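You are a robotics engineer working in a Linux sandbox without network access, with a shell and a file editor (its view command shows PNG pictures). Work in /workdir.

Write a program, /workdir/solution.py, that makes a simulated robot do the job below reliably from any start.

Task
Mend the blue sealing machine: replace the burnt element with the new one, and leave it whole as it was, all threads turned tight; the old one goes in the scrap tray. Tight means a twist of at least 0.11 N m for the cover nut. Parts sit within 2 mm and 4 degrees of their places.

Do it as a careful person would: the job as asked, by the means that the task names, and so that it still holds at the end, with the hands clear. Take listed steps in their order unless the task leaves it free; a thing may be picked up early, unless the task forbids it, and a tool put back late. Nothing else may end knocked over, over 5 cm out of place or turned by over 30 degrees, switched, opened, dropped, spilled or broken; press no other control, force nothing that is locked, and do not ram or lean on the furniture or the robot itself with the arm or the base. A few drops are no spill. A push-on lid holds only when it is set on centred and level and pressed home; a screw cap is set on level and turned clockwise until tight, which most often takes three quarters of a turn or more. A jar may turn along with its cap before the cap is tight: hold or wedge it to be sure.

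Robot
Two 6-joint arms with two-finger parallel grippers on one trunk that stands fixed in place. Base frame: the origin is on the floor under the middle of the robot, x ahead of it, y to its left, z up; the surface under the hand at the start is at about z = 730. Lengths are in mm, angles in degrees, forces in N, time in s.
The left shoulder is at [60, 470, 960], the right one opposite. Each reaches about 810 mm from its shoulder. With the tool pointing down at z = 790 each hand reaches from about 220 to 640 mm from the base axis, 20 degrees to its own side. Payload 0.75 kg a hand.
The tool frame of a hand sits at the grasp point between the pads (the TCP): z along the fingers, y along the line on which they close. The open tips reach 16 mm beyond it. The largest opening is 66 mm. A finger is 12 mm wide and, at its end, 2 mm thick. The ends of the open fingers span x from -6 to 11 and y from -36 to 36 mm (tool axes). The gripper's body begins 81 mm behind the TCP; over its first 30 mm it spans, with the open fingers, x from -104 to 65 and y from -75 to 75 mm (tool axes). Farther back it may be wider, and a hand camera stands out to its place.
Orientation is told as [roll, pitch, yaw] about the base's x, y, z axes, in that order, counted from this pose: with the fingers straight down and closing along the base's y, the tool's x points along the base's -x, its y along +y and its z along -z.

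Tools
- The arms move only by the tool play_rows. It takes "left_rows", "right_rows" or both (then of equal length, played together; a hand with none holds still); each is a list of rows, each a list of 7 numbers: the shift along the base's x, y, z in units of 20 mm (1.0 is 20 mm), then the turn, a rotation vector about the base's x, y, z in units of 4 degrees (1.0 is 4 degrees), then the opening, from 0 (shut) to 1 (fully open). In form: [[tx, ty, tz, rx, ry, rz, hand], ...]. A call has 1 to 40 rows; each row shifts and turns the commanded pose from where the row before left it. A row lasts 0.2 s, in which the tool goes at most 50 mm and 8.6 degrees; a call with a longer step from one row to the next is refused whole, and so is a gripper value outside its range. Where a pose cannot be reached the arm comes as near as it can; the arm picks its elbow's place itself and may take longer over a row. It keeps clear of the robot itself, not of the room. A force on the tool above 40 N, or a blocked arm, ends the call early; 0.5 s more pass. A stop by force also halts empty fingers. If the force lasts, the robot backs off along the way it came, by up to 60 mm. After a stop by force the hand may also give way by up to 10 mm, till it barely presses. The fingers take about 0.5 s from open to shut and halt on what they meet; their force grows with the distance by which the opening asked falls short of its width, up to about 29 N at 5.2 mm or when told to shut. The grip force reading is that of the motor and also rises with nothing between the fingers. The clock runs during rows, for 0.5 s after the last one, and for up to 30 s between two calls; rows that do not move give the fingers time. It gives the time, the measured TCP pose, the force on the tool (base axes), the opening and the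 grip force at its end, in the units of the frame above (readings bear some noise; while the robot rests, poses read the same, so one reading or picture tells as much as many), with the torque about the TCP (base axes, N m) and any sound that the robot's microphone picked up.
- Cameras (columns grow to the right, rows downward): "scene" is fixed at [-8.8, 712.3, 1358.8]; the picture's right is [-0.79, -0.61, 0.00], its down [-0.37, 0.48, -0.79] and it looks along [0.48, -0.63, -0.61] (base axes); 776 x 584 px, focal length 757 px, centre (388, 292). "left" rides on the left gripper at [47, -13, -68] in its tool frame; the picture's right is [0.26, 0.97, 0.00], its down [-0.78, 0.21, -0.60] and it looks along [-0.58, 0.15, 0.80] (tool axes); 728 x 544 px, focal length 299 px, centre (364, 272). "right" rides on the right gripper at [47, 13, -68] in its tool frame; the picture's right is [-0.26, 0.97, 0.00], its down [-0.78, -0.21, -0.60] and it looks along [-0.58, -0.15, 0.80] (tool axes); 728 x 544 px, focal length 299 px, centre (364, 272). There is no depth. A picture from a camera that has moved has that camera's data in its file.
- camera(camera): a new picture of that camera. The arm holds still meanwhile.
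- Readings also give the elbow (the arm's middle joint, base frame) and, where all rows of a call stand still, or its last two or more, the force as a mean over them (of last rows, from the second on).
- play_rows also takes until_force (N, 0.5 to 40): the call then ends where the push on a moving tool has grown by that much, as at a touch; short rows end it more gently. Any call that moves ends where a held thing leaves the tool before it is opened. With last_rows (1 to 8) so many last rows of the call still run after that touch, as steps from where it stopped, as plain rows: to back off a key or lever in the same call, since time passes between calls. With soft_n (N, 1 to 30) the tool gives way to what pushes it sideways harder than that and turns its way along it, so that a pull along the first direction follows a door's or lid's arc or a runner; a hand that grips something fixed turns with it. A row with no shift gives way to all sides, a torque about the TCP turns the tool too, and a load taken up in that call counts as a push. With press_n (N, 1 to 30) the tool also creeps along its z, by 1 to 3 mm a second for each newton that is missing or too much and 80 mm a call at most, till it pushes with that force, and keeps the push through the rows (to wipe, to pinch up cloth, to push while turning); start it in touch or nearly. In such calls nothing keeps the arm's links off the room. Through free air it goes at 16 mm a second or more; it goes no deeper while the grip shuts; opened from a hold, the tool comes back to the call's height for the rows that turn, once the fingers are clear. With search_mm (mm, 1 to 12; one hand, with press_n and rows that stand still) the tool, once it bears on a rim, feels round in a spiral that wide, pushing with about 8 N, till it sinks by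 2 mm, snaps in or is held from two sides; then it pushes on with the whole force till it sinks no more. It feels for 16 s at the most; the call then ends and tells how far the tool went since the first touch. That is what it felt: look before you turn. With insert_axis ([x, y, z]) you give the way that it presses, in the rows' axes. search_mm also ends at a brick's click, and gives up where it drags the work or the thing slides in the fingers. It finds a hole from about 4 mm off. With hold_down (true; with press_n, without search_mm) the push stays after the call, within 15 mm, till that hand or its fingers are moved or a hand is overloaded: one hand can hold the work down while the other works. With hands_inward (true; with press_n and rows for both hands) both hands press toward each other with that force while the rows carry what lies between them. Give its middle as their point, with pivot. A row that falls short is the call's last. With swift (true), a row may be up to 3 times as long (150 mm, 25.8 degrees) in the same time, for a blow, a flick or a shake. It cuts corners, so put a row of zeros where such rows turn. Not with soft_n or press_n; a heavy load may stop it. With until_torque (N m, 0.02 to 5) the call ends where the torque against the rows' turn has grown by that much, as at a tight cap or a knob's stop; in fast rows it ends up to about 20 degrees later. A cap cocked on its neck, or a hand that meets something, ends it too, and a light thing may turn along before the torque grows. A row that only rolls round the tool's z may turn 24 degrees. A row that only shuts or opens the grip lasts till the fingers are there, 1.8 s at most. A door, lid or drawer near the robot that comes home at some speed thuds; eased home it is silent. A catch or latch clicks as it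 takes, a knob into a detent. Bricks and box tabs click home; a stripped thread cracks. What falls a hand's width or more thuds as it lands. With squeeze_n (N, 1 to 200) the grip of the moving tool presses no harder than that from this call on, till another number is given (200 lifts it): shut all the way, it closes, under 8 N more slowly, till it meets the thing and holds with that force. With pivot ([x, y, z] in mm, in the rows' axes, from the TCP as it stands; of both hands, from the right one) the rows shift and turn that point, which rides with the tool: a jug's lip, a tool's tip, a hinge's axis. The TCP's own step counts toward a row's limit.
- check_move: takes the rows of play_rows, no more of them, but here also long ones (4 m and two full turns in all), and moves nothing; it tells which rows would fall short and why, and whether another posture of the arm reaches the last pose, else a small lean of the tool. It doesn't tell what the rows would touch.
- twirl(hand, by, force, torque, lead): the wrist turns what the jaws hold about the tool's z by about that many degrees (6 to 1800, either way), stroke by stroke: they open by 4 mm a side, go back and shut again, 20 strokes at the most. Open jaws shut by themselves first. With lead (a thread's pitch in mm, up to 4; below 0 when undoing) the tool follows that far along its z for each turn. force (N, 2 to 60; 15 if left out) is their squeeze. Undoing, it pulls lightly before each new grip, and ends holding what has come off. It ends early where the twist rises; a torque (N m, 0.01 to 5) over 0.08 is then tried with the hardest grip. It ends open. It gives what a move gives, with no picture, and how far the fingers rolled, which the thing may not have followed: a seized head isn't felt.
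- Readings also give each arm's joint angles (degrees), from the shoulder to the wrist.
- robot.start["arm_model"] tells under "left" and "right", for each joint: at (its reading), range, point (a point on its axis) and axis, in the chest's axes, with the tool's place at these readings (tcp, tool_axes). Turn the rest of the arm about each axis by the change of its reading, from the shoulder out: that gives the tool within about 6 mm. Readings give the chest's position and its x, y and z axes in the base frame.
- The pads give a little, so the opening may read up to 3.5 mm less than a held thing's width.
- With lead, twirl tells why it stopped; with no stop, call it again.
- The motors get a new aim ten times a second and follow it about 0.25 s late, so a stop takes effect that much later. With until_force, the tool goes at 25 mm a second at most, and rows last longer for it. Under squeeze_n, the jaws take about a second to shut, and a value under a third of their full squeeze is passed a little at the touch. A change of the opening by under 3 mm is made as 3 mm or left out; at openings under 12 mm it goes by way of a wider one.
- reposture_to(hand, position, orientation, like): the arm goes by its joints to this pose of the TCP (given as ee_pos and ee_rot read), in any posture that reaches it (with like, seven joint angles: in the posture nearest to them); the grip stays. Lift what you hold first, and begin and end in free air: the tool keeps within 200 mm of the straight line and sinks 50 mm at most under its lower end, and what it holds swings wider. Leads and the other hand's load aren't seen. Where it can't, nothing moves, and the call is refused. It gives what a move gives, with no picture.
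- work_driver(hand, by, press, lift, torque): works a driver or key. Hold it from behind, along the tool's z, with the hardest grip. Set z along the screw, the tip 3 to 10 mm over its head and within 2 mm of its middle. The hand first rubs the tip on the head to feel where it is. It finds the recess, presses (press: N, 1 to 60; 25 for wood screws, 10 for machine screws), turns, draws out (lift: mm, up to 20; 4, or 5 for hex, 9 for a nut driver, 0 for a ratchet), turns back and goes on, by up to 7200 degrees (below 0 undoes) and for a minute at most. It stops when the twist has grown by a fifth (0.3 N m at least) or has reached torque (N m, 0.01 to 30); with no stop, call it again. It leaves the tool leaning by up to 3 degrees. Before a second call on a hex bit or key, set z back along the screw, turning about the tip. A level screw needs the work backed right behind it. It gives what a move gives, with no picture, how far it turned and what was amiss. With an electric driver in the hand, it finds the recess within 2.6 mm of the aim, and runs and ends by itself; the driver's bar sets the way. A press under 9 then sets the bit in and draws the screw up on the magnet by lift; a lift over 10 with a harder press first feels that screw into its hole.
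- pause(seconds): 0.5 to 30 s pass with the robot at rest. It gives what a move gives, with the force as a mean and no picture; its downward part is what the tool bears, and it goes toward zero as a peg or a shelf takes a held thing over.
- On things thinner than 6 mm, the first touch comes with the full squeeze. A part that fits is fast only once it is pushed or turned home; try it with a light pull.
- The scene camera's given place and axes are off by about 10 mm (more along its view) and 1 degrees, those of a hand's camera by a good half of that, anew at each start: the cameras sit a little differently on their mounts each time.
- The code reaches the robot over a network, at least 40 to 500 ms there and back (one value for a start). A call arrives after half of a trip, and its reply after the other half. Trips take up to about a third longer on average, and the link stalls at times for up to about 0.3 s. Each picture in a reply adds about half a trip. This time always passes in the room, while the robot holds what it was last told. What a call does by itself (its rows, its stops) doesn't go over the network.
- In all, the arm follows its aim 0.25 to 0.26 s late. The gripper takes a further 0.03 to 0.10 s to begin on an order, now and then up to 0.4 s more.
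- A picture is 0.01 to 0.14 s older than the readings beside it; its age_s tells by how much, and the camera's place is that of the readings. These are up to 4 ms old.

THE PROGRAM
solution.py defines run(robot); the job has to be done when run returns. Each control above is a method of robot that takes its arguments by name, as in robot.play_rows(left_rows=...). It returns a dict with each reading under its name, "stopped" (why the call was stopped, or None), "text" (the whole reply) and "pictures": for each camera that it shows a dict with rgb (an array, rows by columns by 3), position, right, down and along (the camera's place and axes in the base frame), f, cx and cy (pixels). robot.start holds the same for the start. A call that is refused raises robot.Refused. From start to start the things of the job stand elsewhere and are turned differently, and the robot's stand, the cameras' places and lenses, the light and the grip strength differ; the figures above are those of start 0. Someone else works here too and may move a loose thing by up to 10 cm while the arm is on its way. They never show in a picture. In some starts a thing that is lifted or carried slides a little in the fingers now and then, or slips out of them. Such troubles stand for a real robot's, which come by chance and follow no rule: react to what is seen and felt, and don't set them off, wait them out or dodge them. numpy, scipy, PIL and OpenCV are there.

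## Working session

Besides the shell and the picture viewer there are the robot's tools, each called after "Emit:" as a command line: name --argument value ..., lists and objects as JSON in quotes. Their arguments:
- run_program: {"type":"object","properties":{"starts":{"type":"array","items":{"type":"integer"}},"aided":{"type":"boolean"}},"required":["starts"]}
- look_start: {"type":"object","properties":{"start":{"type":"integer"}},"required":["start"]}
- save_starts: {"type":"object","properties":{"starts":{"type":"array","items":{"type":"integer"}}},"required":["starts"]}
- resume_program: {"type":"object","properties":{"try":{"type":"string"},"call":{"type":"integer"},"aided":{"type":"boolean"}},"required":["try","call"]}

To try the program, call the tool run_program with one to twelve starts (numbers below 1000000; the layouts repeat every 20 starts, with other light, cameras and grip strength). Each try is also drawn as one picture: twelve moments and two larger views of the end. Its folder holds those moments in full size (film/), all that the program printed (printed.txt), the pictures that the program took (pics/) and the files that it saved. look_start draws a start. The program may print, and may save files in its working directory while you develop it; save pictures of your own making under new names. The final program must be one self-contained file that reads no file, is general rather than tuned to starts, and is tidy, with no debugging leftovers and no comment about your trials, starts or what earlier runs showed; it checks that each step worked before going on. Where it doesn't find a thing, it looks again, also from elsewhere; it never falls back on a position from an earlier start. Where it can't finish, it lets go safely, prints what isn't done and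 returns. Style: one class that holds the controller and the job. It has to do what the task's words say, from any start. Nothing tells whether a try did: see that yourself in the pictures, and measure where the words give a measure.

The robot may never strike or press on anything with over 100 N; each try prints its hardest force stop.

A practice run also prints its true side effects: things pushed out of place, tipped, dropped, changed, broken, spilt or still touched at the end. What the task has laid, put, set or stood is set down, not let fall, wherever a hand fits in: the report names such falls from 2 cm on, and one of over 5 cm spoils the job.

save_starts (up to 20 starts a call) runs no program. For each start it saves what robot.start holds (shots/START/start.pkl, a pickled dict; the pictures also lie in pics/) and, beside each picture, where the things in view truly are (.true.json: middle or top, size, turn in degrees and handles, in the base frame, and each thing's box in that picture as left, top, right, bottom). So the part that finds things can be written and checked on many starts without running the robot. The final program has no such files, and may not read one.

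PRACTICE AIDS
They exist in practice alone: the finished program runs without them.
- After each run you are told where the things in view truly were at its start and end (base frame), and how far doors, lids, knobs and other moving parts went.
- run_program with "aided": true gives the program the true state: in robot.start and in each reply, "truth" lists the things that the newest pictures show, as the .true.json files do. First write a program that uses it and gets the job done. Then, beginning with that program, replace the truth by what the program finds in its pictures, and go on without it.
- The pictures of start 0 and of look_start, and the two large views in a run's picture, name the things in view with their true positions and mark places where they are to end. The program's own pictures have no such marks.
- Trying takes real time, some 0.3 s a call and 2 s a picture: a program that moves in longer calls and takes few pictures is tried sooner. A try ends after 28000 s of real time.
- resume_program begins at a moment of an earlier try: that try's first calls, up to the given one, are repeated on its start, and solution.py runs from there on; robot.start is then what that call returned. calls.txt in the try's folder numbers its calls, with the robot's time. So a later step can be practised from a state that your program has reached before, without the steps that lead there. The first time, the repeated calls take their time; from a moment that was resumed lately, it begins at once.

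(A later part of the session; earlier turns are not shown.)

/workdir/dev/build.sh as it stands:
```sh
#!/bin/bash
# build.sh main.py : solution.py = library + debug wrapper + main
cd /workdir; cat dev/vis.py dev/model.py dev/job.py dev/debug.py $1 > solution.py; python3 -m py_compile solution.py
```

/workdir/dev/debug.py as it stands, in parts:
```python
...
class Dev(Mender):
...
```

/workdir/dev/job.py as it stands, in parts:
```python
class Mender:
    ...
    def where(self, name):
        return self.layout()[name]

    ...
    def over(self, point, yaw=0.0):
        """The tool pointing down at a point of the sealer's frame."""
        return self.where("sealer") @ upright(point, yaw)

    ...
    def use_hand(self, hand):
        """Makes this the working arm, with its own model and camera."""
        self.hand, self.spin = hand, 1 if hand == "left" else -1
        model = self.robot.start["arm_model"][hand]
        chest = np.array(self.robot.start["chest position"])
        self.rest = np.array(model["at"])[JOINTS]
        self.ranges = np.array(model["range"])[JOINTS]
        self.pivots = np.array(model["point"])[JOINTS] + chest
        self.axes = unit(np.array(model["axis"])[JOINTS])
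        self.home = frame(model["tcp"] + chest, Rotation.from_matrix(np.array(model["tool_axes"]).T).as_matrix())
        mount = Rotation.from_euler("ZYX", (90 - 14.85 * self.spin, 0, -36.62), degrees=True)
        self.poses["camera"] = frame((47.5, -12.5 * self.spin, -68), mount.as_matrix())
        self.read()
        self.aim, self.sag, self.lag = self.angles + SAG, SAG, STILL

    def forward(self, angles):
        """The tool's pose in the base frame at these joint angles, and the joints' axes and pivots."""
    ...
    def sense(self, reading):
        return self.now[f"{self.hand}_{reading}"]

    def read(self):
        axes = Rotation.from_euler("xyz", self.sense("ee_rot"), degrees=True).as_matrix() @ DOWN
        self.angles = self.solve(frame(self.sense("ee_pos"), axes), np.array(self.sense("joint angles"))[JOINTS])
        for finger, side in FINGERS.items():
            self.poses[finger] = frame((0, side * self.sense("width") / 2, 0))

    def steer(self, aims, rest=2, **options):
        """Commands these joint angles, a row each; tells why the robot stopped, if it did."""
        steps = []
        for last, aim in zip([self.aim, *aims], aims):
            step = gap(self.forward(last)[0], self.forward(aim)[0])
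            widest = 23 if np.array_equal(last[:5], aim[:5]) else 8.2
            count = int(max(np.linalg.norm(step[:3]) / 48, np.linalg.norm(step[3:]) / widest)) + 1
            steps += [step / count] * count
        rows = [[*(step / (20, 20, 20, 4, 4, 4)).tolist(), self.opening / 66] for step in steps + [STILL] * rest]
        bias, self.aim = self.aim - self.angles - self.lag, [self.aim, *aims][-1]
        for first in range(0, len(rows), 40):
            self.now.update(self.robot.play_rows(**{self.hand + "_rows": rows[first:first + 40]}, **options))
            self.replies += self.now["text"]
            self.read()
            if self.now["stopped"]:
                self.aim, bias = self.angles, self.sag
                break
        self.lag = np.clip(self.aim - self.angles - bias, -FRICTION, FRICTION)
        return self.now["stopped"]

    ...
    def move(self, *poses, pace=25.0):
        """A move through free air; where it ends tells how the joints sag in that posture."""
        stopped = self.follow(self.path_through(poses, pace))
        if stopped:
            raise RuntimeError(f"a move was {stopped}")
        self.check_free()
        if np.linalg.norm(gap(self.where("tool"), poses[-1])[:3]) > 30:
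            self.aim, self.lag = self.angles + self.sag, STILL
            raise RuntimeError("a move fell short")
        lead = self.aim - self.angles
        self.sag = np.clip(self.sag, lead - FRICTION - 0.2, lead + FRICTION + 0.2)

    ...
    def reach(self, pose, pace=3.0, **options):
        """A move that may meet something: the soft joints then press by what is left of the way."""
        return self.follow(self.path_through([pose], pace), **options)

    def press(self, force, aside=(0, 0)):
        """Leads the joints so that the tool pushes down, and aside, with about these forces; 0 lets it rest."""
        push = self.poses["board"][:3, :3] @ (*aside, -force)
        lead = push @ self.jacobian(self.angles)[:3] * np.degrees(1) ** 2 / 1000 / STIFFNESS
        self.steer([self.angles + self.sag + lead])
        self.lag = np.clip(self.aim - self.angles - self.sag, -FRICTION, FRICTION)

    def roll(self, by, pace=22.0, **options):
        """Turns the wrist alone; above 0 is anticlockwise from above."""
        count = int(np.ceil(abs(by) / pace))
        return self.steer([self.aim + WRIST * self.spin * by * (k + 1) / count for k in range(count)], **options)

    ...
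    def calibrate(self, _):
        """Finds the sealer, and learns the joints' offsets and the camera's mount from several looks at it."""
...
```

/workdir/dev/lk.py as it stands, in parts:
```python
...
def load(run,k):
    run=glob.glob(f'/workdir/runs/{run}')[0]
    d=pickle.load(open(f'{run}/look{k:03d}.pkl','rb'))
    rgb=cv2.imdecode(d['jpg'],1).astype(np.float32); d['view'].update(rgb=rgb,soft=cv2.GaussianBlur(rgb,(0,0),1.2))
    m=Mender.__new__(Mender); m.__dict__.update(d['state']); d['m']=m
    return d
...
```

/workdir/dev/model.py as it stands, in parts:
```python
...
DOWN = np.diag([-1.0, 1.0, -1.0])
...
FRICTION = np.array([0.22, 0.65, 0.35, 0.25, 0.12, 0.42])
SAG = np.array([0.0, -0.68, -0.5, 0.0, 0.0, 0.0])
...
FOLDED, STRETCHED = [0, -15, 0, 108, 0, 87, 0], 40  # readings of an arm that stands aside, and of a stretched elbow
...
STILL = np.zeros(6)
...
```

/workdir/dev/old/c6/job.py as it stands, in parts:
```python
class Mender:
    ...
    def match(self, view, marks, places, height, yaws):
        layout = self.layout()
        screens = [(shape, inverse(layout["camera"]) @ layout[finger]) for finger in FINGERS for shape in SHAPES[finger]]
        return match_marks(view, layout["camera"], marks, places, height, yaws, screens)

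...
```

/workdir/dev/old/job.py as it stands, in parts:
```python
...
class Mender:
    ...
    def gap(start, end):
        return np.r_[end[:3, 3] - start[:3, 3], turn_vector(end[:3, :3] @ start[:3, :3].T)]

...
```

```bash
cd /workdir; python3 - <<'E'
import pickle,glob,numpy as np
np.set_printoptions(precision=3,suppress=True,linewidth=200)
for s in (0,7,10,14,414):
    d=pickle.load(open(f'shots/{s}/start.pkl','rb'))
    for h in ('left','right'):
        m=d['arm_model'][h]
        ax=np.array(m['axis'][6]); z=np.array(m['tool_axes'][2])
        r=np.array(m['tcp'])-np.array(m['point'][6])
        print(s,h,np.degrees(np.linalg.norm(np.cross(ax/np.linalg.norm(ax),z))).round(2),np.linalg.norm(np.cross(r,ax)).round(2),np.linalg.norm(r).round(1),m['at'],ax,z)
print(m)
E
cat > /tmp/rolls.py <<'E'
import re,sys,numpy as np
np.set_printoptions(precision=2,suppress=True,linewidth=200)
prev=None
for l in open(sys.argv[1]):
    if l.startswith('==') or 'stopped' in l: print(l.strip()[:110])
    m=re.match(r'\s+\. \[(\d+)\].*p=\[(.*?)\] yaw=(\S+) tilt=\[(.*?)\].* w=(\S+) g=(\S+) lag=\[(.*?)\]',l)
    if m:
        cur=(int(m[1]),np.array(m[2].split(),float),float(m[3]),np.array(m[4].split(),float),float(m[5]),np.array(m[7].split(),float))
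        if prev and 120<abs(cur[2]-prev[2]) and np.linalg.norm(cur[1]-prev[1])<14 and cur[4]>26:
            print(cur[0],'dyaw',round(cur[2]-prev[2]),'dp',cur[1]-prev[1],'dtilt',cur[3]-prev[3],'lag',cur[5])
        prev=cur
E
python3 /tmp/rolls.py runs/073_start430/log.txt | head -75
```

```text
0 left 0.05 0.09 94.9 [13.36, -16.21, 0.0, 100.82, -0.04, 96.37, 13.23] [ 0.017 -0.005  1.   ] [-0.016  0.005 -1.   ]
0 right 0.05 0.09 95.0 [0.13, -3.7, 0.0, 99.31, -0.1, 85.53, -0.11] [-0.02  -0.002 -1.   ] [-0.019 -0.002 -1.   ]
7 left 0.05 0.13 95.1 [58.57, 55.14, 0.0, 19.98, 0.05, 107.04, 58.21] [ 0.02  -0.032  0.999] [-0.019  0.032 -0.999]
7 right 0.05 0.13 95.0 [24.34, -12.78, 0.0, 104.86, -0.01, 88.93, 24.22] [-0.016 -0.007 -1.   ] [-0.015 -0.007 -1.   ]
10 left 0.05 0.11 95.0 [64.85, 40.64, 0.0, 45.13, 0.1, 95.58, 64.43] [ 0.011 -0.021  1.   ] [-0.011  0.021 -1.   ]
10 right 0.05 0.09 95.0 [8.64, 1.82, 0.0, 96.37, -0.01, 83.02, 8.56] [-0.021 -0.003 -1.   ] [-0.02  -0.003 -1.   ]
14 left 0.05 0.14 94.9 [19.29, -21.22, 0.0, 115.85, 0.04, 86.4, 19.2] [ 0.017 -0.005  1.   ] [-0.017  0.005 -1.   ]
14 right 0.05 0.09 95.0 [66.62, 54.47, 0.0, 19.18, 0.1, 107.72, 66.06] [-0.011 -0.021 -1.   ] [-0.01  -0.021 -1.   ]
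414 left 0.05 0.08 95.0 [25.29, -15.42, 0.0, 111.31, 0.0, 85.22, 25.17] [ 0.018 -0.008  1.   ] [-0.017  0.008 -1.   ]
414 right 0.05 0.13 95.0 [66.81, 60.94, 0.0, 8.71, 0.11, 112.6, 66.25] [-0.017 -0.035 -0.999] [-0.016 -0.035 -0.999]
{'at': [66.81, 60.94, 0.0, 8.71, 0.11, 112.6, 66.25], 'range': [[-175.0, 175.0], [-104.0, 70.0], [0.0, 0.0], [2.0, 178.0], [-175.0, 175.0], [-105.0, 126.0], [-175.0, 175.0]], 'point': [[60.0, -470.0, -48.1], [60.0, -470.0, 0.0], [60.0, -470.0, 0.0], [174.7, -202.4, 93.6], [248.5, -30.0, 163.2], [285.4, 56.2, 197.9], [283.6, 52.5, 93.3]], 'axis': [[0.0, 0.0, 1.0], [-0.9192, 0.3938, 0.0], [0.0, 0.0, 0.0], [-0.9192, 0.3938, 0.0], [0.3692, 0.8619, 0.3477], [-0.9195, 0.3932, 0.0018], [-0.0171, -0.0355, -0.9992]], 'slides': [False, False, False, False, False, False, False], 'tcp': [282.1, 49.1, -1.6], 'tool_axes': [[-0.9998, -0.0093, 0.0167], [-0.0099, 0.9993, -0.0353], [-0.0163, -0.0355, -0.9992]]}
== checkpoint calibrate_arm 19 52.1
== checkpoint locate_tray 23 62.4
== checkpoint survey_newelement 27 75.9
47 dyaw -123 dp [ 1.3  -0.06  1.34] dtilt [0.27 0.  ] lag [-0.18 -1.07 -0.45  0.11  0.38 -0.04]
55 dyaw 149 dp [0.19 0.59 0.5 ] dtilt [0.04 0.14] lag [-0.   -0.45 -0.2  -0.11  0.25  0.49]
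62 dyaw -122 dp [-1.06 -0.43 -3.21] dtilt [-0.25 -0.34] lag [ 0.19 -0.13  0.43  0.06 -0.05  0.25]
77 dyaw 150 dp [-0.38 -0.91 -0.31] dtilt [-0.02 -0.12] lag [ 0.04 -0.57 -0.11 -0.13  0.11  0.47]
79 dyaw -123 dp [ 0.65  0.05 -0.08] dtilt [0.21 0.07] lag [-0.   -0.52 -0.22  0.03  0.35  0.31]
85 dyaw 150 dp [ 0.3  -0.29 -0.39] dtilt [0.17 0.01] lag [ 0.01 -0.55 -0.08 -0.09  0.28  0.4 ]
87 dyaw -123 dp [ 0.04  0.09 -0.18] dtilt [-0.05 -0.04] lag [-0.03 -0.5  -0.16 -0.01  0.34  0.52]
96 dyaw 150 dp [0.28 0.8  0.3 ] dtilt [0.12 0.29] lag [ 0.01 -0.5  -0.23 -0.17  0.46  0.32]
98 dyaw -122 dp [-0.19 -1.01  0.35] dtilt [-0.2  -0.48] lag [ 0.03 -0.52 -0.15 -0.01  0.08  0.49]
109 dyaw 149 dp [ 0.11 -0.3  -0.01] dtilt [ 0.02 -0.15] lag [ 0.01 -0.63 -0.01 -0.13  0.17  0.46]
111 dyaw -123 dp [0.81 0.24 0.33] dtilt [0.29 0.29] lag [ 0.03 -0.53 -0.15 -0.05  0.64  0.33]
117 dyaw 150 dp [ 0.39  0.7  -0.09] dtilt [0.12 0.23] lag [ 0.02 -0.66  0.07 -0.16  0.33  0.41]
119 dyaw -123 dp [-0.06 -1.23  0.19] dtilt [ 0.06 -0.38] lag [-0.01 -0.57 -0.06  0.19  0.23  0.01]
125 dyaw 150 dp [-0.5   0.27 -0.02] dtilt [-0.1   0.09] lag [-0.02 -0.6   0.1  -0.14  0.28  0.46]
== checkpoint park_nut1 151 323.2
169 dyaw -135 dp [1.5  0.14 0.54] dtilt [0.3 0. ] lag [ 0.06 -1.15 -0.48  0.09  0.41  0.16]
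176 dyaw 161 dp [ 0.19  0.69 -0.11] dtilt [0.06 0.2 ] lag [ 0.01 -0.62  0.05 -0.2   0.26  0.21]
178 dyaw -135 dp [-0.26 -1.24 -0.28] dtilt [-0.13 -0.3 ] lag [-0.   -0.54 -0.16  0.08  0.28 -0.02]
184 dyaw 162 dp [0.28 1.1  0.1 ] dtilt [0.18 0.34] lag [-0.01 -0.53 -0.07 -0.25  0.48  0.28]
186 dyaw -136 dp [-0.44 -1.83 -0.51] dtilt [-0.2  -0.47] lag [ 0.01 -0.52 -0.19  0.06  0.26 -0.32]
195 dyaw 161 dp [ 0.99  0.71 -0.19] dtilt [0.31 0.29] lag [-0.01 -0.6  -0.04 -0.11  0.55  0.11]
197 dyaw -135 dp [-1.46 -1.36  0.06] dtilt [-0.29 -0.32] lag [-0.03 -0.51 -0.2   0.05  0.24 -0.07]
203 dyaw 162 dp [ 1.19  0.52 -0.18] dtilt [0.31 0.09] lag [-0.02 -0.63  0.02  0.08  0.41 -0.  ]
205 dyaw -135 dp [-0.44 -0.36 -0.21] dtilt [-0.06 -0.03] lag [-0.01 -0.58 -0.16  0.07  0.58  0.15]
211 dyaw 162 dp [0.19 0.7  0.01] dtilt [0.16 0.14] lag [-0.08 -0.57 -0.05 -0.07  0.33 -0.09]
213 dyaw -135 dp [-0.87 -1.44 -0.49] dtilt [-0.37 -0.27] lag [-0.03 -0.54 -0.17  0.01  0.06 -0.17]
219 dyaw 162 dp [0.59 0.92 0.12] dtilt [0.27 0.23] lag [-0.07 -0.54 -0.08 -0.09  0.47 -0.14]
221 dyaw -135 dp [-0.06 -1.29 -0.45] dtilt [-0.09 -0.3 ] lag [-0.03 -0.52 -0.18  0.07  0.41 -0.35]
229 dyaw 161 dp [1.79 0.63 0.23] dtilt [0.52 0.31] lag [-0.05 -0.58  0.01  0.06  0.45 -0.14]
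== checkpoint park_nut2 254 537.1
[271] stopped in row 4 (right hand): the held thing left the tool; the commanded pose is now the measured one
== MISHAP park ('cover',) RuntimeError('a move was stopped in row 4 (right hand): the held thing left the tool
== checkpoint mishap1 271 579.3
[290] stopped in row 7 (right hand): the held thing left the tool; the commanded pose is now the measured one
== MISHAP park ('cover',) RuntimeError('a move was stopped in row 7 (right hand): the held thing left the tool
== checkpoint mishap2 290 620.1
== checkpoint park_cover 318 681.1
== checkpoint park_cap1 345 733.4
== checkpoint park_cap2 370 783.9
== checkpoint scrap_oldelement 401 855.4
== checkpoint fit_newelement 431 930.9
== checkpoint fit_cap1 457 978.0
== checkpoint fit_cap2 483 1028.7
== checkpoint fit_cover 512 1103.5
538 dyaw -149 dp [ 3.93  0.83 -2.17] dtilt [ 2.88 -1.75] lag [-0.15 -0.28  1.43  1.78 -1.19 -1.49]
546 dyaw 122 dp [-4.55 -0.98  0.17] dtilt [-2.62  1.03] lag [ 0.48  0.68  0.83 -1.82 -1.74  1.35]
548 dyaw -152 dp [ 5.16 -0.96 -6.31] dtilt [ 2.27 -2.3 ] lag [-0.39 -0.32  1.29  2.04 -1.14 -1.93]
557 dyaw 122 dp [-2.91  0.43  5.17] dtilt [-2.6   1.29] lag [ 0.51  0.15  1.34 -1.97 -1.93  1.39]
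559 dyaw -152 dp [ 3.79 -2.67 -4.32] dtilt [ 2.54 -2.3 ] lag [-0.26 -0.25  1.21  1.9  -1.02 -1.56]
568 dyaw 122 dp [0.36 3.73 9.22] dtilt [-1.84  2.06] lag [ 0.47  0.09  1.46 -1.76 -2.06  1.13]
570 dyaw -152 dp [ 5.16 -1.36 -4.62] dtilt [ 2.6  -2.25] lag [-0.35 -0.57  1.84  2.05 -1.45 -1.94]
580 dyaw 122 dp [-0.53  0.46  6.15] dtilt [-2.54  1.44] lag [ 0.51  0.14  1.36 -1.86 -1.85  1.19]
587 dyaw -150 dp [ -1.29  -2.94 -13.44] dtilt [ 1.65 -2.86] lag [-0.31 -0.42  1.33  1.95 -1.   -1.79]
599 dyaw 122 dp [-1.02 -0.25  5.18] dtilt [-2.35  1.64] lag [ 0.54  0.39  0.81 -1.98 -1.56  1.86]
606 dyaw -150 dp [ -1.15  -1.11 -11.83] dtilt [ 1.96 -3.09] lag [-0.35 -0.51  1.57  2.07 -1.29 -1.61]
616 dyaw 122 dp [0.18 1.08 8.  ] dtilt [-2.09  2.  ] lag [ 0.51  0.36  1.04 -2.02 -1.72  1.32]
[654] stopped in row 8 (right hand): the torque grew by the amount asked; the commanded pose is now the measur
== checkpoint tighten_nut1 674 1453.9
700 dyaw -163 dp [ 0.35 -0.82  1.99] dtilt [-2.51 -1.16] lag [ 0.04 -0.8   3.48  0.1  -4.25 -0.5 ]
708 dyaw 137 dp [-2.32  2.52 -2.53] dtilt [1.65 1.94] lag [-0.47 -0.02  0.91  0.21 -0.09 -0.44]
711 dyaw -163 dp [ 2.93 -4.02  9.01] dtilt [-1.69 -1.14] lag [ 0.15 -0.64  3.31  0.37 -4.36 -0.39]
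725 dyaw 136 dp [-1.12  2.44 -2.3 ] dtilt [1.89 1.79] lag [-0.38 -0.25  0.95  0.37  0.05 -0.65]
728 dyaw -163 dp [ 2.62 -4.01  7.5 ] dtilt [-1.9  -1.47] lag [ 0.1  -0.77  3.54  0.37 -4.23 -0.37]
739 dyaw 136 dp [0.85 4.2  4.31] dtilt [2.25 2.37] lag [-0.4  -0.29  0.97  0.16  0.1   0.16]
741 dyaw -164 dp [ 1.74 -4.99  7.62] dtilt [-1.8  -1.39] lag [ 0.16 -0.75  3.5   0.25 -4.28 -0.24]
[750] stopped in row 14 (right hand): the arm was blocked (hand on something outside); the commanded pose is n
== MISHAP tighten ('nut 2',) RuntimeError('the sealer was not found') locate <- see_nut <- see_nut <- stroke <
== checkpoint mishap3 781 1691.4
== MISHAP tighten ('nut 2',) RuntimeError('the sealer was not found') locate <- go_to_nut <- tighten <- wrappe
== checkpoint mishap4 811 1788.1
== MISHAP tighten ('nut 2',) RuntimeError('the sealer was not found') locate <- go_to_nut <- tighten <- wrappe
== checkpoint mishap5 845 1900.7
```

```bash
cd /workdir; python3 - <<'E'
p='dev/job.py'
s=open(p).read()
def rep(a,b):
    global s
    assert s.count(a)==1,a
    s=s.replace(a,b)
rep('''        self.aim, self.sag, self.lag = self.angles + SAG, SAG, STILL
''','''        self.aim, self.sag, self.lag, self.adrift = self.angles + SAG, SAG, STILL, False

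    def renew_aim(self):
        """After a stop the commanded pose is known only roughly, so that rolls wobble; this commands a known one."""
        aim = self.angles + SAG
        pose = self.forward(aim)[0]
        orientation = Rotation.from_matrix(pose[:3, :3] @ DOWN).as_euler("xyz", degrees=True)
        self.now.update(self.robot.reposture_to(hand=self.hand, position=pose[:3, 3].tolist(),
                                                orientation=orientation.tolist(), like=self.sense("joint angles")))
        self.read()
        self.aim, self.sag, self.adrift = aim, SAG, False
        self.lag = np.clip(aim - self.angles - SAG, -FRICTION, FRICTION)
''')
rep('''                self.aim, bias = self.angles, self.sag
''','''                self.aim, bias, self.adrift = self.angles, self.sag, True
''')
rep('''            self.aim, self.lag = self.angles + self.sag, STILL
''','''            self.aim, self.lag, self.adrift = self.angles + self.sag, STILL, True
''')
open(p,'w').write(s)
E
cat > dev/m12.py <<'E'


def run(robot):
    d = Dev(robot)
    d.calibrate("arm")
    other = "left" if d.hand == "right" else "right"
    print("idle", d.now[other + "_ee_pos"], d.now[other + "_ee_rot"], d.now[other + "_joint angles"])

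    def test(tag, **o):
        d.move(d.over((28, -42, 170)))
        d.move(d.over((28, -42, 165)))
        d.press(0)
        out = []
        d.roll(-d.spin * (d.angles[5] + 160))
        for by in (160, 160, -160, -160):
            a = d.where("tool")
            t = d.now["t"]
            st = d.roll(by * d.spin, **o)
            b = d.where("tool")
            out.append(f"{(b[:3,3]-a[:3,3]).round(1)} {np.degrees(b[:2,2]-a[:2,2]).round(1)} {d.now['t']-t:.1f}s {st or ''}")
        print(tag, *out, sep="\n    ")
        d.move(d.over((28, -42, 170)))

    test("plain")
    test("torque .25", until_torque=0.25)
    for k in range(2):
        if k == 0:
            st = d.reach(d.over((-60, 60, 220), 40), pace=25, until_force=0.5)
        else:
            st = d.roll(80, 3, until_torque=0.02) or d.roll(-80, 20, until_torque=0.02)
        print("stop:", st)
        test("after stop")
        a, t = d.where("tool"), d.now["t"]
        d.renew_aim()
        print("renewed", gap(a, d.where("tool")), d.now["t"] - t, d.aim - d.angles - SAG, d.now["text"].split("\n")[0][:200])
        test("after renew")
E
bash dev/build.sh dev/m12.py
```

```text
(no output)
```

Emit:
run_program --starts '[430,414]'

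```text
start 430: the program ran to its end; ended at 251 s after 84 calls; force stops 0; side effects: none; picture: runs/074_start430/film.png
truly, at the start (base frame, mm): new element middle [315.0, -50.0, 756.0], turned -90.0 degrees; non-stick cover middle [430.0, -160.0, 803.0], turned -90.0 degrees; terminal cap middle [430.0, -72.0, 815.0], turned -90.0 degrees; terminal cap middle [430.0, -248.0, 815.0], turned -90.0 degrees; cover nut middle [402.0, -118.0, 807.0], turned -90.0 degrees; cover nut middle [458.0, -202.0, 807.0], turned -90.0 degrees; burnt element middle [430.0, -160.0, 805.0], turned -90.0 degrees; scrap tray top [310.0, -330.0, 744.0], turned -90.0 degrees; sealing machine arm middle [430.0, -412.0, 843.0], turned to 178.0 degrees (shut 0.0, open 178.0); blue sealing machine middle [426.0, -160.0, 794.0], turned -90.0 degrees; scrap tray middle [310.0, -330.0, 751.0], turned -90.0 degrees; sealer repair work board middle [355.0, -180.0, 742.0], turned -90.0 degrees; sealer repair leaflet middle [695.0, -189.0, 863.0], turned -98.0 degrees
truly, at the end (base frame, mm): new element middle [315.0, -50.0, 756.0], turned -90.0 degrees; non-stick cover middle [430.0, -160.0, 803.0], turned -90.0 degrees; terminal cap middle [430.0, -72.0, 815.0], turned -90.0 degrees; terminal cap middle [430.0, -248.0, 815.0], turned -90.0 degrees; cover nut middle [402.0, -118.0, 807.0], turned -90.0 degrees; cover nut middle [458.0, -202.0, 807.0], turned -90.0 degrees; burnt element middle [430.0, -160.0, 805.0], turned -90.0 degrees; blue sealing machine middle [426.0, -160.0, 794.0], turned -90.0 degrees; sealer repair work board middle [355.0, -180.0, 742.0], turned -90.0 degrees; sealing machine arm middle [430.0, -412.0, 843.0], turned to 178.0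 degrees (shut 0.0, open 178.0); sealer repair leaflet middle [695.0, -189.0, 863.0], turned -98.0 degrees; scrap tray middle [310.0, -330.0, 751.0], turned -90.0 degrees; kitchen scale tare button middle [514.0, 445.0, 779.0], slid to -0.0 (shut 0.0, open 2.0); marker pen middle [510.0, 630.0, 769.0], turned -172.0 degrees; kitchen scale middle [600.0, 500.0, 769.0], turned -90.0 degrees
truly, parts that move: sealing machine arm turns from 0 (shut) to 178 (open) degrees: 178 at the start, 178 to 178 on the way, 178 at the end; kitchen scale tare button slides from 0 (shut) to 2 (open) mm: -0 at the start, -0 to -0 on the way, -0 at the end
idle [328.8, 469.7, 1034.5] [0.0, 1.1, -0.1] [0.1, -16.0, 0.0, 111.9, 0.0, 85.3, 0.0]
plain
    [-1.1  0.7 -0. ] [-0.2  0.2] 2.9s 
    [ 1.3 -0.5  0.1] [ 0.2 -0.1] 2.8s 
    [-1.4  0.6  0.1] [-0.3  0.1] 2.9s 
    [ 2.  -0.2  0.4] [ 0.5 -0.1] 2.9s 
torque .25
    [-2.2 -0.4  0.1] [-0.6 -0. ] 2.9s 
    [ 2.2  0.2 -0.4] [ 0.7 -0. ] 2.9s 
    [-2.  -0.3  0.4] [-0.5 -0.1] 2.9s 
    [ 2.6  0.6 -0.5] [0.6 0.2] 2.8s 
stop: stopped in row 1 (right hand): the force on the tool changed by as much as was asked; the commanded pose now lies on the row's line, as far along as the tool got
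after stop
    [ 0.4  3.1 -5.8] [1.1 1.8] 3.0s 
    [-0.8 -3.   6.6] [-0.2 -2.2] 2.8s 
    [-1.4  4.6 -6.6] [-0.1  2.2] 2.9s 
    [ 1.8 -5.1  5.3] [-1.  -1.7] 2.9s 
renewed [ 0.1  0.   0.  -0.   0.  -0. ] 1.0 [ 0.01 -0.02  0.03  0.   -0.01  0.01] t: 145.1
after renew
    [ 0.7 -0.1 -0.3] [ 0.2 -0.1] 2.9s 
    [ 0.1  0.4 -0. ] [-0.   0.1] 2.9s 
    [ 0.6  0.5 -0.1] [0.2 0.1] 2.9s 
    [-1.2 -0.5 -0.2] [-0.4 -0.2] 2.9s 
stop: None
after stop
    [ 0.4  0.2 -0. ] [0.1 0.1] 2.9s 
    [-1.1 -0.3 -0.1] [-0.3 -0.2] 2.9s 
    [ 0.9  0.5 -0.4] [0.3 0.2] 2.8s 
    [-0.7 -0.7  0.3] [-0.2 -0.3] 2.9s 
renewed [ 0.78  1.11 -0.09  0.31 -0.2  -0.1 ] 1.0999999999999943 [ 0.   -0.03  0.03 -0.15  0.33 -0.05] t: 221.1
after renew
    [ 0.  -0.1 -0. ] [ 0. -0.] 2.9s 
    [-0.1 -0.1 -0.1] [-0.  -0.1] 2.8s 
    [-1.2 -0.4  0.2] [-0.3 -0. ] 2.9s 
    [0.5 0.3 0.1] [0.1 0.1] 2.9s

start 414: the program ran to its end; ended at 237 s after 84 calls; force stops 0; side effects: none; picture: runs/074_start414/film.png
truly, at the start (base frame, mm): new element middle [265.0, 300.0, 756.0], turned -90.0 degrees; non-stick cover middle [380.0, 190.0, 803.0], turned -90.0 degrees; terminal cap middle [380.0, 278.0, 815.0], turned -90.0 degrees; terminal cap middle [380.0, 102.0, 815.0], turned -90.0 degrees; cover nut middle [352.0, 232.0, 807.0], turned -90.0 degrees; cover nut middle [408.0, 148.0, 807.0], turned -90.0 degrees; burnt element middle [380.0, 190.0, 805.0], turned -90.0 degrees; scrap tray top [260.0, 20.0, 744.0], turned -90.0 degrees; sealing machine arm middle [380.0, -63.0, 843.0], turned to 178.0 degrees (shut 0.0, open 178.0); scrap tray middle [260.0, 20.0, 751.0], turned -90.0 degrees; blue sealing machine middle [376.0, 190.0, 794.0], turned -90.0 degrees; sealer repair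 work board middle [305.0, 170.0, 742.0], turned -90.0 degrees; sealer repair leaflet middle [600.0, 150.0, 863.0], turned -90.0 degrees
truly, at the end (base frame, mm): new element middle [265.0, 300.0, 756.0], turned -90.0 degrees; non-stick cover middle [380.0, 190.0, 803.0], turned -90.0 degrees; terminal cap middle [380.0, 278.0, 815.0], turned -90.0 degrees; terminal cap middle [380.0, 102.0, 815.0], turned -90.0 degrees; cover nut middle [352.0, 232.0, 807.0], turned -90.0 degrees; cover nut middle [408.0, 148.0, 807.0], turned -90.0 degrees; burnt element middle [380.0, 190.0, 805.0], turned -90.0 degrees; scrap tray top [260.0, 20.0, 744.0], turned -90.0 degrees; blue sealing machine middle [376.0, 190.0, 794.0], turned -90.0 degrees; sealer repair work board middle [305.0, 170.0, 742.0], turned -90.0 degrees; sealer repair leaflet middle [600.0, 150.0, 863.0], turned -90.0 degrees; sealing machine arm middle [380.0, -63.0, 843.0], turned to 178.0 degrees (shut 0.0, open 178.0); scrap tray middle [260.0, 20.0, 751.0], turned -90.0 degrees
truly, parts that move: sealing machine arm turns from 0 (shut) to 178 (open) degrees: 178 at the start, 178 to 178 on the way, 178 at the end
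idle [569.7, -434.9, 1084.9] [0.0, -0.6, -0.3] [3.9, 51.0, 0.0, 1.6, 0.0, 126.8, 4.2]
plain
    [-1.6  0.3  0.1] [-0.5  0.1] 2.7s 
    [ 1.3 -0.9  0.3] [ 0.4 -0.4] 2.8s 
    [-1.   0.2 -0.4] [-0.3  0. ] 2.7s 
    [0.6 0.2 0.3] [0.1 0.1] 2.7s 
torque .25
    [-1.3  0.4  0.2] [-0.3  0.2] 2.7s 
    [ 0.7 -1.3 -0.5] [ 0.1 -0.4] 2.7s 
    [-1.4  0.9  0.4] [-0.4  0.2] 2.7s 
    [ 1.5 -0.4 -0.4] [ 0.6 -0.1] 2.7s 
stop: stopped in row 1 (left hand): the force on the tool changed by as much as was asked; the commanded pose now lies on the row's line, as far along as the tool got
after stop
    [-0.2 -4.1 -7.2] [ 0.8 -3. ] 2.7s 
    [-0.9  2.5  7. ] [0.5 3.2] 2.7s 
    [-0.9 -2.9 -6.8] [-0.4 -2.9] 2.7s 
    [1.6 3.4 7.7] [-0.8  2.9] 2.7s 
renewed [-0.2   0.18  0.11  0.    0.1   0.09] 0.9000000000000057 [ 0.03  0.01  0.01 -0.07 -0.1  -0.04] t: 139.9
after renew
    [ 0.4 -0.3 -0.1] [ 0.1 -0.1] 2.7s 
    [-0.1  0.6 -0. ] [-0.   0.2] 2.7s 
    [-0.   0.  -0.1] [0. 0.] 2.7s 
    [-0.1  0.1 -0.3] [-0.2  0.1] 2.7s 
stop: None
after stop
    [ 0.1 -1.7  0.2] [-0.  -0.5] 2.7s 
    [ 0.6  1.1 -0.1] [0.1 0.3] 2.8s 
    [-0.2 -0.4  0. ] [-0.1 -0.1] 2.7s 
    [0.4 0.  0.1] [0.1 0. ] 2.7s 
renewed [ 0.11  0.2   0.32 -0.1  -0.   -0.  ] 0.8999999999999773 [ 0.06  0.08 -0.06 -0.08  0.06  0.08] t: 207.7
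after renew
    [ 0.2 -0.6  0.1] [ 0.  -0.3] 2.7s 
    [-0.2  0.6 -0.2] [-0.   0.2] 2.7s 
    [ 0.5 -0.3 -0. ] [ 0.1 -0.1] 2.7s 
    [-0.3  0.1  0. ] [-0.1 -0. ] 2.7s
```

```bash
cd /workdir; head -5 runs/074_start414/log.txt | cut -c1-400; head -4 runs/074_start414/calls.txt; head -4 runs/074_start430/calls.txt; head -3 runs/074_start430/log.txt | cut -c1-300
```

```text
sight 0.9936320988530275 [370.45 206.18 740.  ] -0.2446803958969716
      . [3] t=7.2 p=[  1.05   1.62 204.8 ] yaw=0.3 tilt=[-0.5  0.2] F=[-6.6, 5.5, -1.7] M=[0.09, 0.04, -0.09] w=66.0 g=0.1 lag=[ 0.57  0.07 -0.57 -0.27  0.17  0.48] sag=[0. 0. 0. 0. 0. 0.] q=[40 13 96  0 72 40]
sight 0.9784330911034957 [387.61 207.42 740.  ] -3.7065375237357805
look 1 [4] joints:0.90/314[-0.49 -0.2  -0.05  3.36 -0.04 -0.5 ] camera:0.89/411[ 1.04 -0.23  0.82 -0.24 -0.53  0.08] board:0.90/314[ -8.15 -23.37  -0.13   0.05  -0.03   1.54] cover:0.99/87[-0.28  0.18 -0.01] sealer:0.90/314[]
      . [5] t=10.7 p=[  0.37  -2.03 145.85] yaw=0.2 tilt=[-0.33  0.14] F=[-3.2, 3.9, 1.2] M=[0.04, 0.14, 0.03] w=66.0 g=0.1 lag=[ 0.44 -0.17  0.03 -0.38 -0.02  0.22] sag=[ 0.15  0.   -0.02  0.    0.    0.  ] q=[43 21 96 -3 64 41]
1 0.2 s camera
2 3.9 s reposture_to
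3 7.2 s play_rows
4 7.5 s camera
1 0.2 s camera
2 3.9 s reposture_to
3 7.8 s play_rows
4 8.2 s camera
sight 0.9869455858322007 [ 429.84 -146.11  740.  ] -1.202472678069326
      . [3] t=7.8 p=[ -0.33  -0.69 204.5 ] yaw=-0.2 tilt=[-0.5 -0.6] F=[-9.0, -8.2, -1.7] M=[0.1, -0.02, 0.07] w=66.0 g=0.1 lag=[ 0.21  0.03 -0.39 -0.07  0.    0.2 ] sag=[0. 0. 0. 0. 0. 0.] q=[41 29 70  0 81 43]
sight 0.9710308135868335 [ 421.54 -155.77  740.  ] -0.4852575599368291
```

View /workdir/runs/074_start414/film.png

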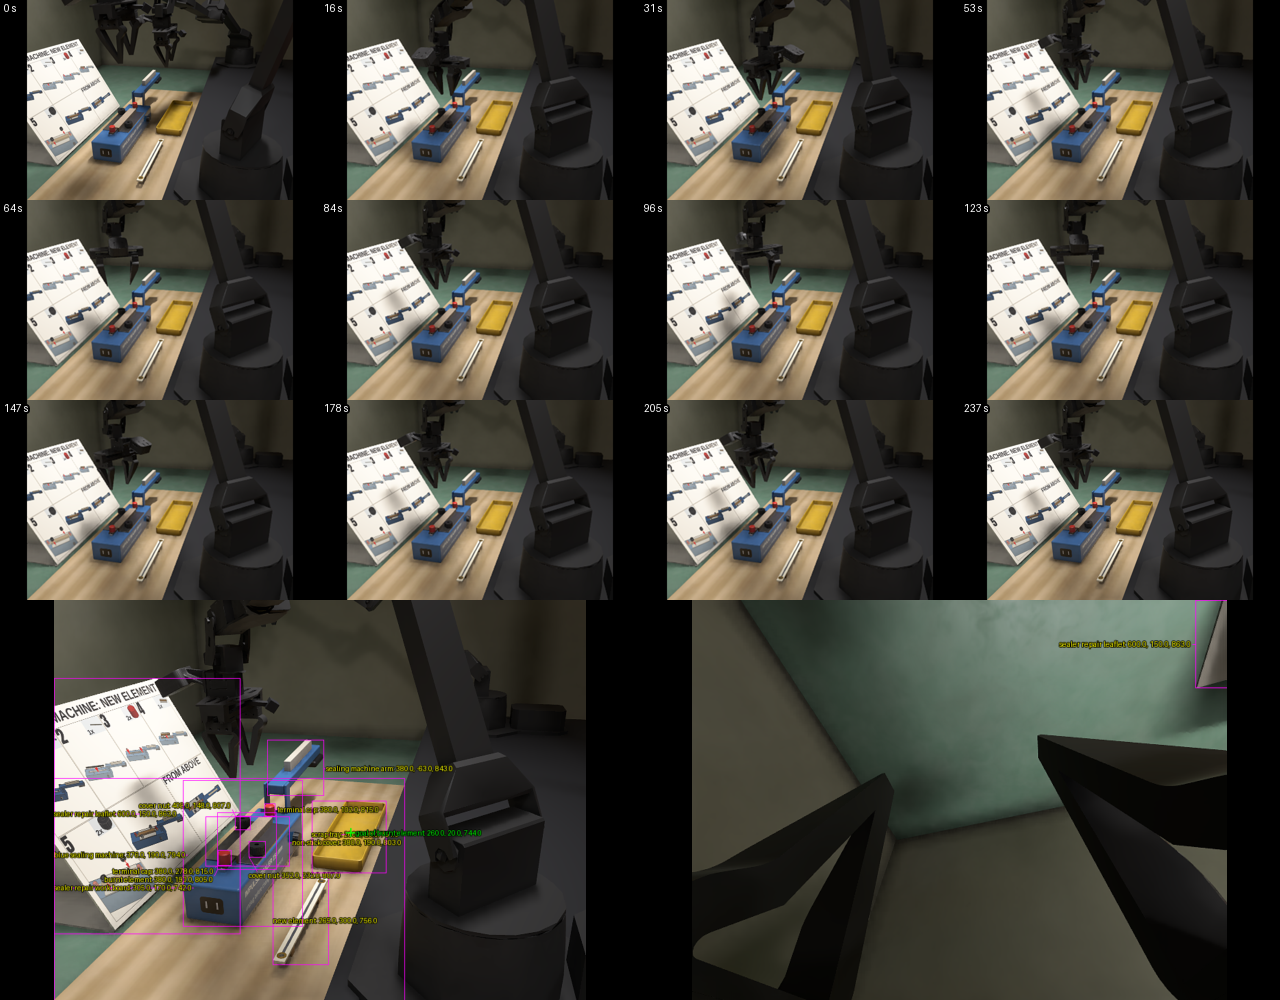

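```bash
cd /workdir; cat > dev/m13.py <<'E'


def run(robot):
    def show(tag, r):
        print(tag, r["t"], r["right_ee_pos"], r["right_ee_rot"], r["right_joint angles"], r["stopped"], "|", " / ".join(l for l in r["text"].split("\n") if not l.startswith(("left_", "right_", "chest", "t:")))[:300])
    show("start", robot.start)
    for k in range(2):
        try:
            show("rep", robot.reposture_to(hand="right", position=[330, -470, 1040], orientation=[0, 0, 0], like=FOLDED))
        except robot.Refused as e:
            print("refused", e)
        show("pause", robot.pause(seconds=1))
        show("left", robot.play_rows(left_rows=[[0, 0, 0.1, 0, 0, 0, 1]] * 5))
    for pos in ([330, -470, 1040], [500, -470, 1000], [400, -470, 900]):
        try:
            show("rep nolike", robot.reposture_to(hand="right", position=pos, orientation=[0, 0, 0]))
        except robot.Refused as e:
            print("refused", e)
E
bash dev/build.sh dev/m13.py
```

```text
(no output)
```

Emit:
run_program --starts '[414]'

```text
start 414: the program ran to its end; ended at 15 s after 9 calls; force stops 0; side effects: none; picture: runs/075_start414/film.png
truly, at the start (base frame, mm): new element middle [265.0, 300.0, 756.0], turned -90.0 degrees; non-stick cover middle [380.0, 190.0, 803.0], turned -90.0 degrees; terminal cap middle [380.0, 278.0, 815.0], turned -90.0 degrees; terminal cap middle [380.0, 102.0, 815.0], turned -90.0 degrees; cover nut middle [352.0, 232.0, 807.0], turned -90.0 degrees; cover nut middle [408.0, 148.0, 807.0], turned -90.0 degrees; burnt element middle [380.0, 190.0, 805.0], turned -90.0 degrees; scrap tray top [260.0, 20.0, 744.0], turned -90.0 degrees; sealing machine arm middle [380.0, -63.0, 843.0], turned to 178.0 degrees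 (shut 0.0, open 178.0); scrap tray middle [260.0, 20.0, 751.0], turned -90.0 degrees; blue sealing machine middle [376.0, 190.0, 794.0], turned -90.0 degrees; sealer repair work board middle [305.0, 170.0, 742.0], turned -90.0 degrees; sealer repair leaflet middle [600.0, 150.0, 863.0], turned -90.0 degrees
truly, at the end (base frame, mm): new element middle [265.0, 300.0, 756.0], turned -90.0 degrees; non-stick cover middle [380.0, 190.0, 803.0], turned -90.0 degrees; terminal cap middle [380.0, 278.0, 815.0], turned -90.0 degrees; terminal cap middle [380.0, 102.0, 815.0], turned -90.0 degrees; cover nut middle [352.0, 232.0, 807.0], turned -90.0 degrees; cover nut middle [408.0, 148.0, 807.0], turned -90.0 degrees; burnt element middle [380.0, 190.0, 805.0], turned -90.0 degrees; scrap tray top [260.0, 20.0, 744.0], turned -90.0 degrees; blue sealing machine middle [376.0, 190.0, 794.0], turned -90.0 degrees; sealer repair work board middle [305.0, 170.0, 742.0], turned -90.0 degrees; sealer repair leaflet middle [600.0, 150.0, 863.0], turned -90.0 degrees
truly, parts that move: sealing machine arm turns from 0 (shut) to 178 (open) degrees: 178 at the start, 178 to 178 on the way, 178 at the end
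start 0.0 [282.0, 49.0, 958.3] [-2.0, 1.0, 0.5] [66.8, 60.9, 0.0, 8.7, 0.1, 112.6, 66.3] None | 
rep 2.9 [570.1, -428.2, 1082.2] [0.0, -0.4, -0.3] [4.7, 51.5, 0.0, 1.2, -0.1, 126.9, 4.9] None | 
pause 4.6 [570.0, -428.2, 1082.4] [0.0, -0.4, -0.3] [4.7, 51.5, 0.0, 1.2, -0.1, 126.9, 4.9] None | 
left 6.3 [570.0, -428.2, 1082.5] [0.0, -0.4, -0.3] [4.7, 51.4, 0.0, 1.3, -0.1, 126.9, 4.9] None | left joints allow a turn about the tool's z of: [200.0, -150.0]
rep 7.2 [569.9, -428.2, 1082.6] [0.0, -0.4, -0.3] [4.7, 51.4, 0.0, 1.3, -0.1, 126.9, 4.9] None | 
pause 8.9 [569.9, -428.2, 1082.7] [0.0, -0.4, -0.3] [4.7, 51.4, 0.0, 1.3, -0.1, 126.9, 4.9] None | 
left 10.6 [569.7, -428.3, 1082.8] [0.0, -0.4, -0.2] [4.7, 51.4, 0.0, 1.3, -0.1, 126.9, 4.9] None | left joints allow a turn about the tool's z of: [200.0, -150.0]
rep nolike 11.5 [569.7, -428.3, 1082.9] [0.0, -0.4, -0.2] [4.7, 51.4, 0.0, 1.4, -0.1, 126.9, 4.9] None | 
rep nolike 13.1 [578.4, -463.1, 1049.8] [-0.1, 3.2, 0.0] [0.8, 55.1, 0.0, 1.3, -0.1, 126.9, 0.7] None | 
rep nolike 14.7 [578.5, -463.2, 1049.4] [-0.1, 3.2, 0.0] [0.7, 55.1, 0.0, 1.3, -0.1, 126.9, 0.7] None |
```

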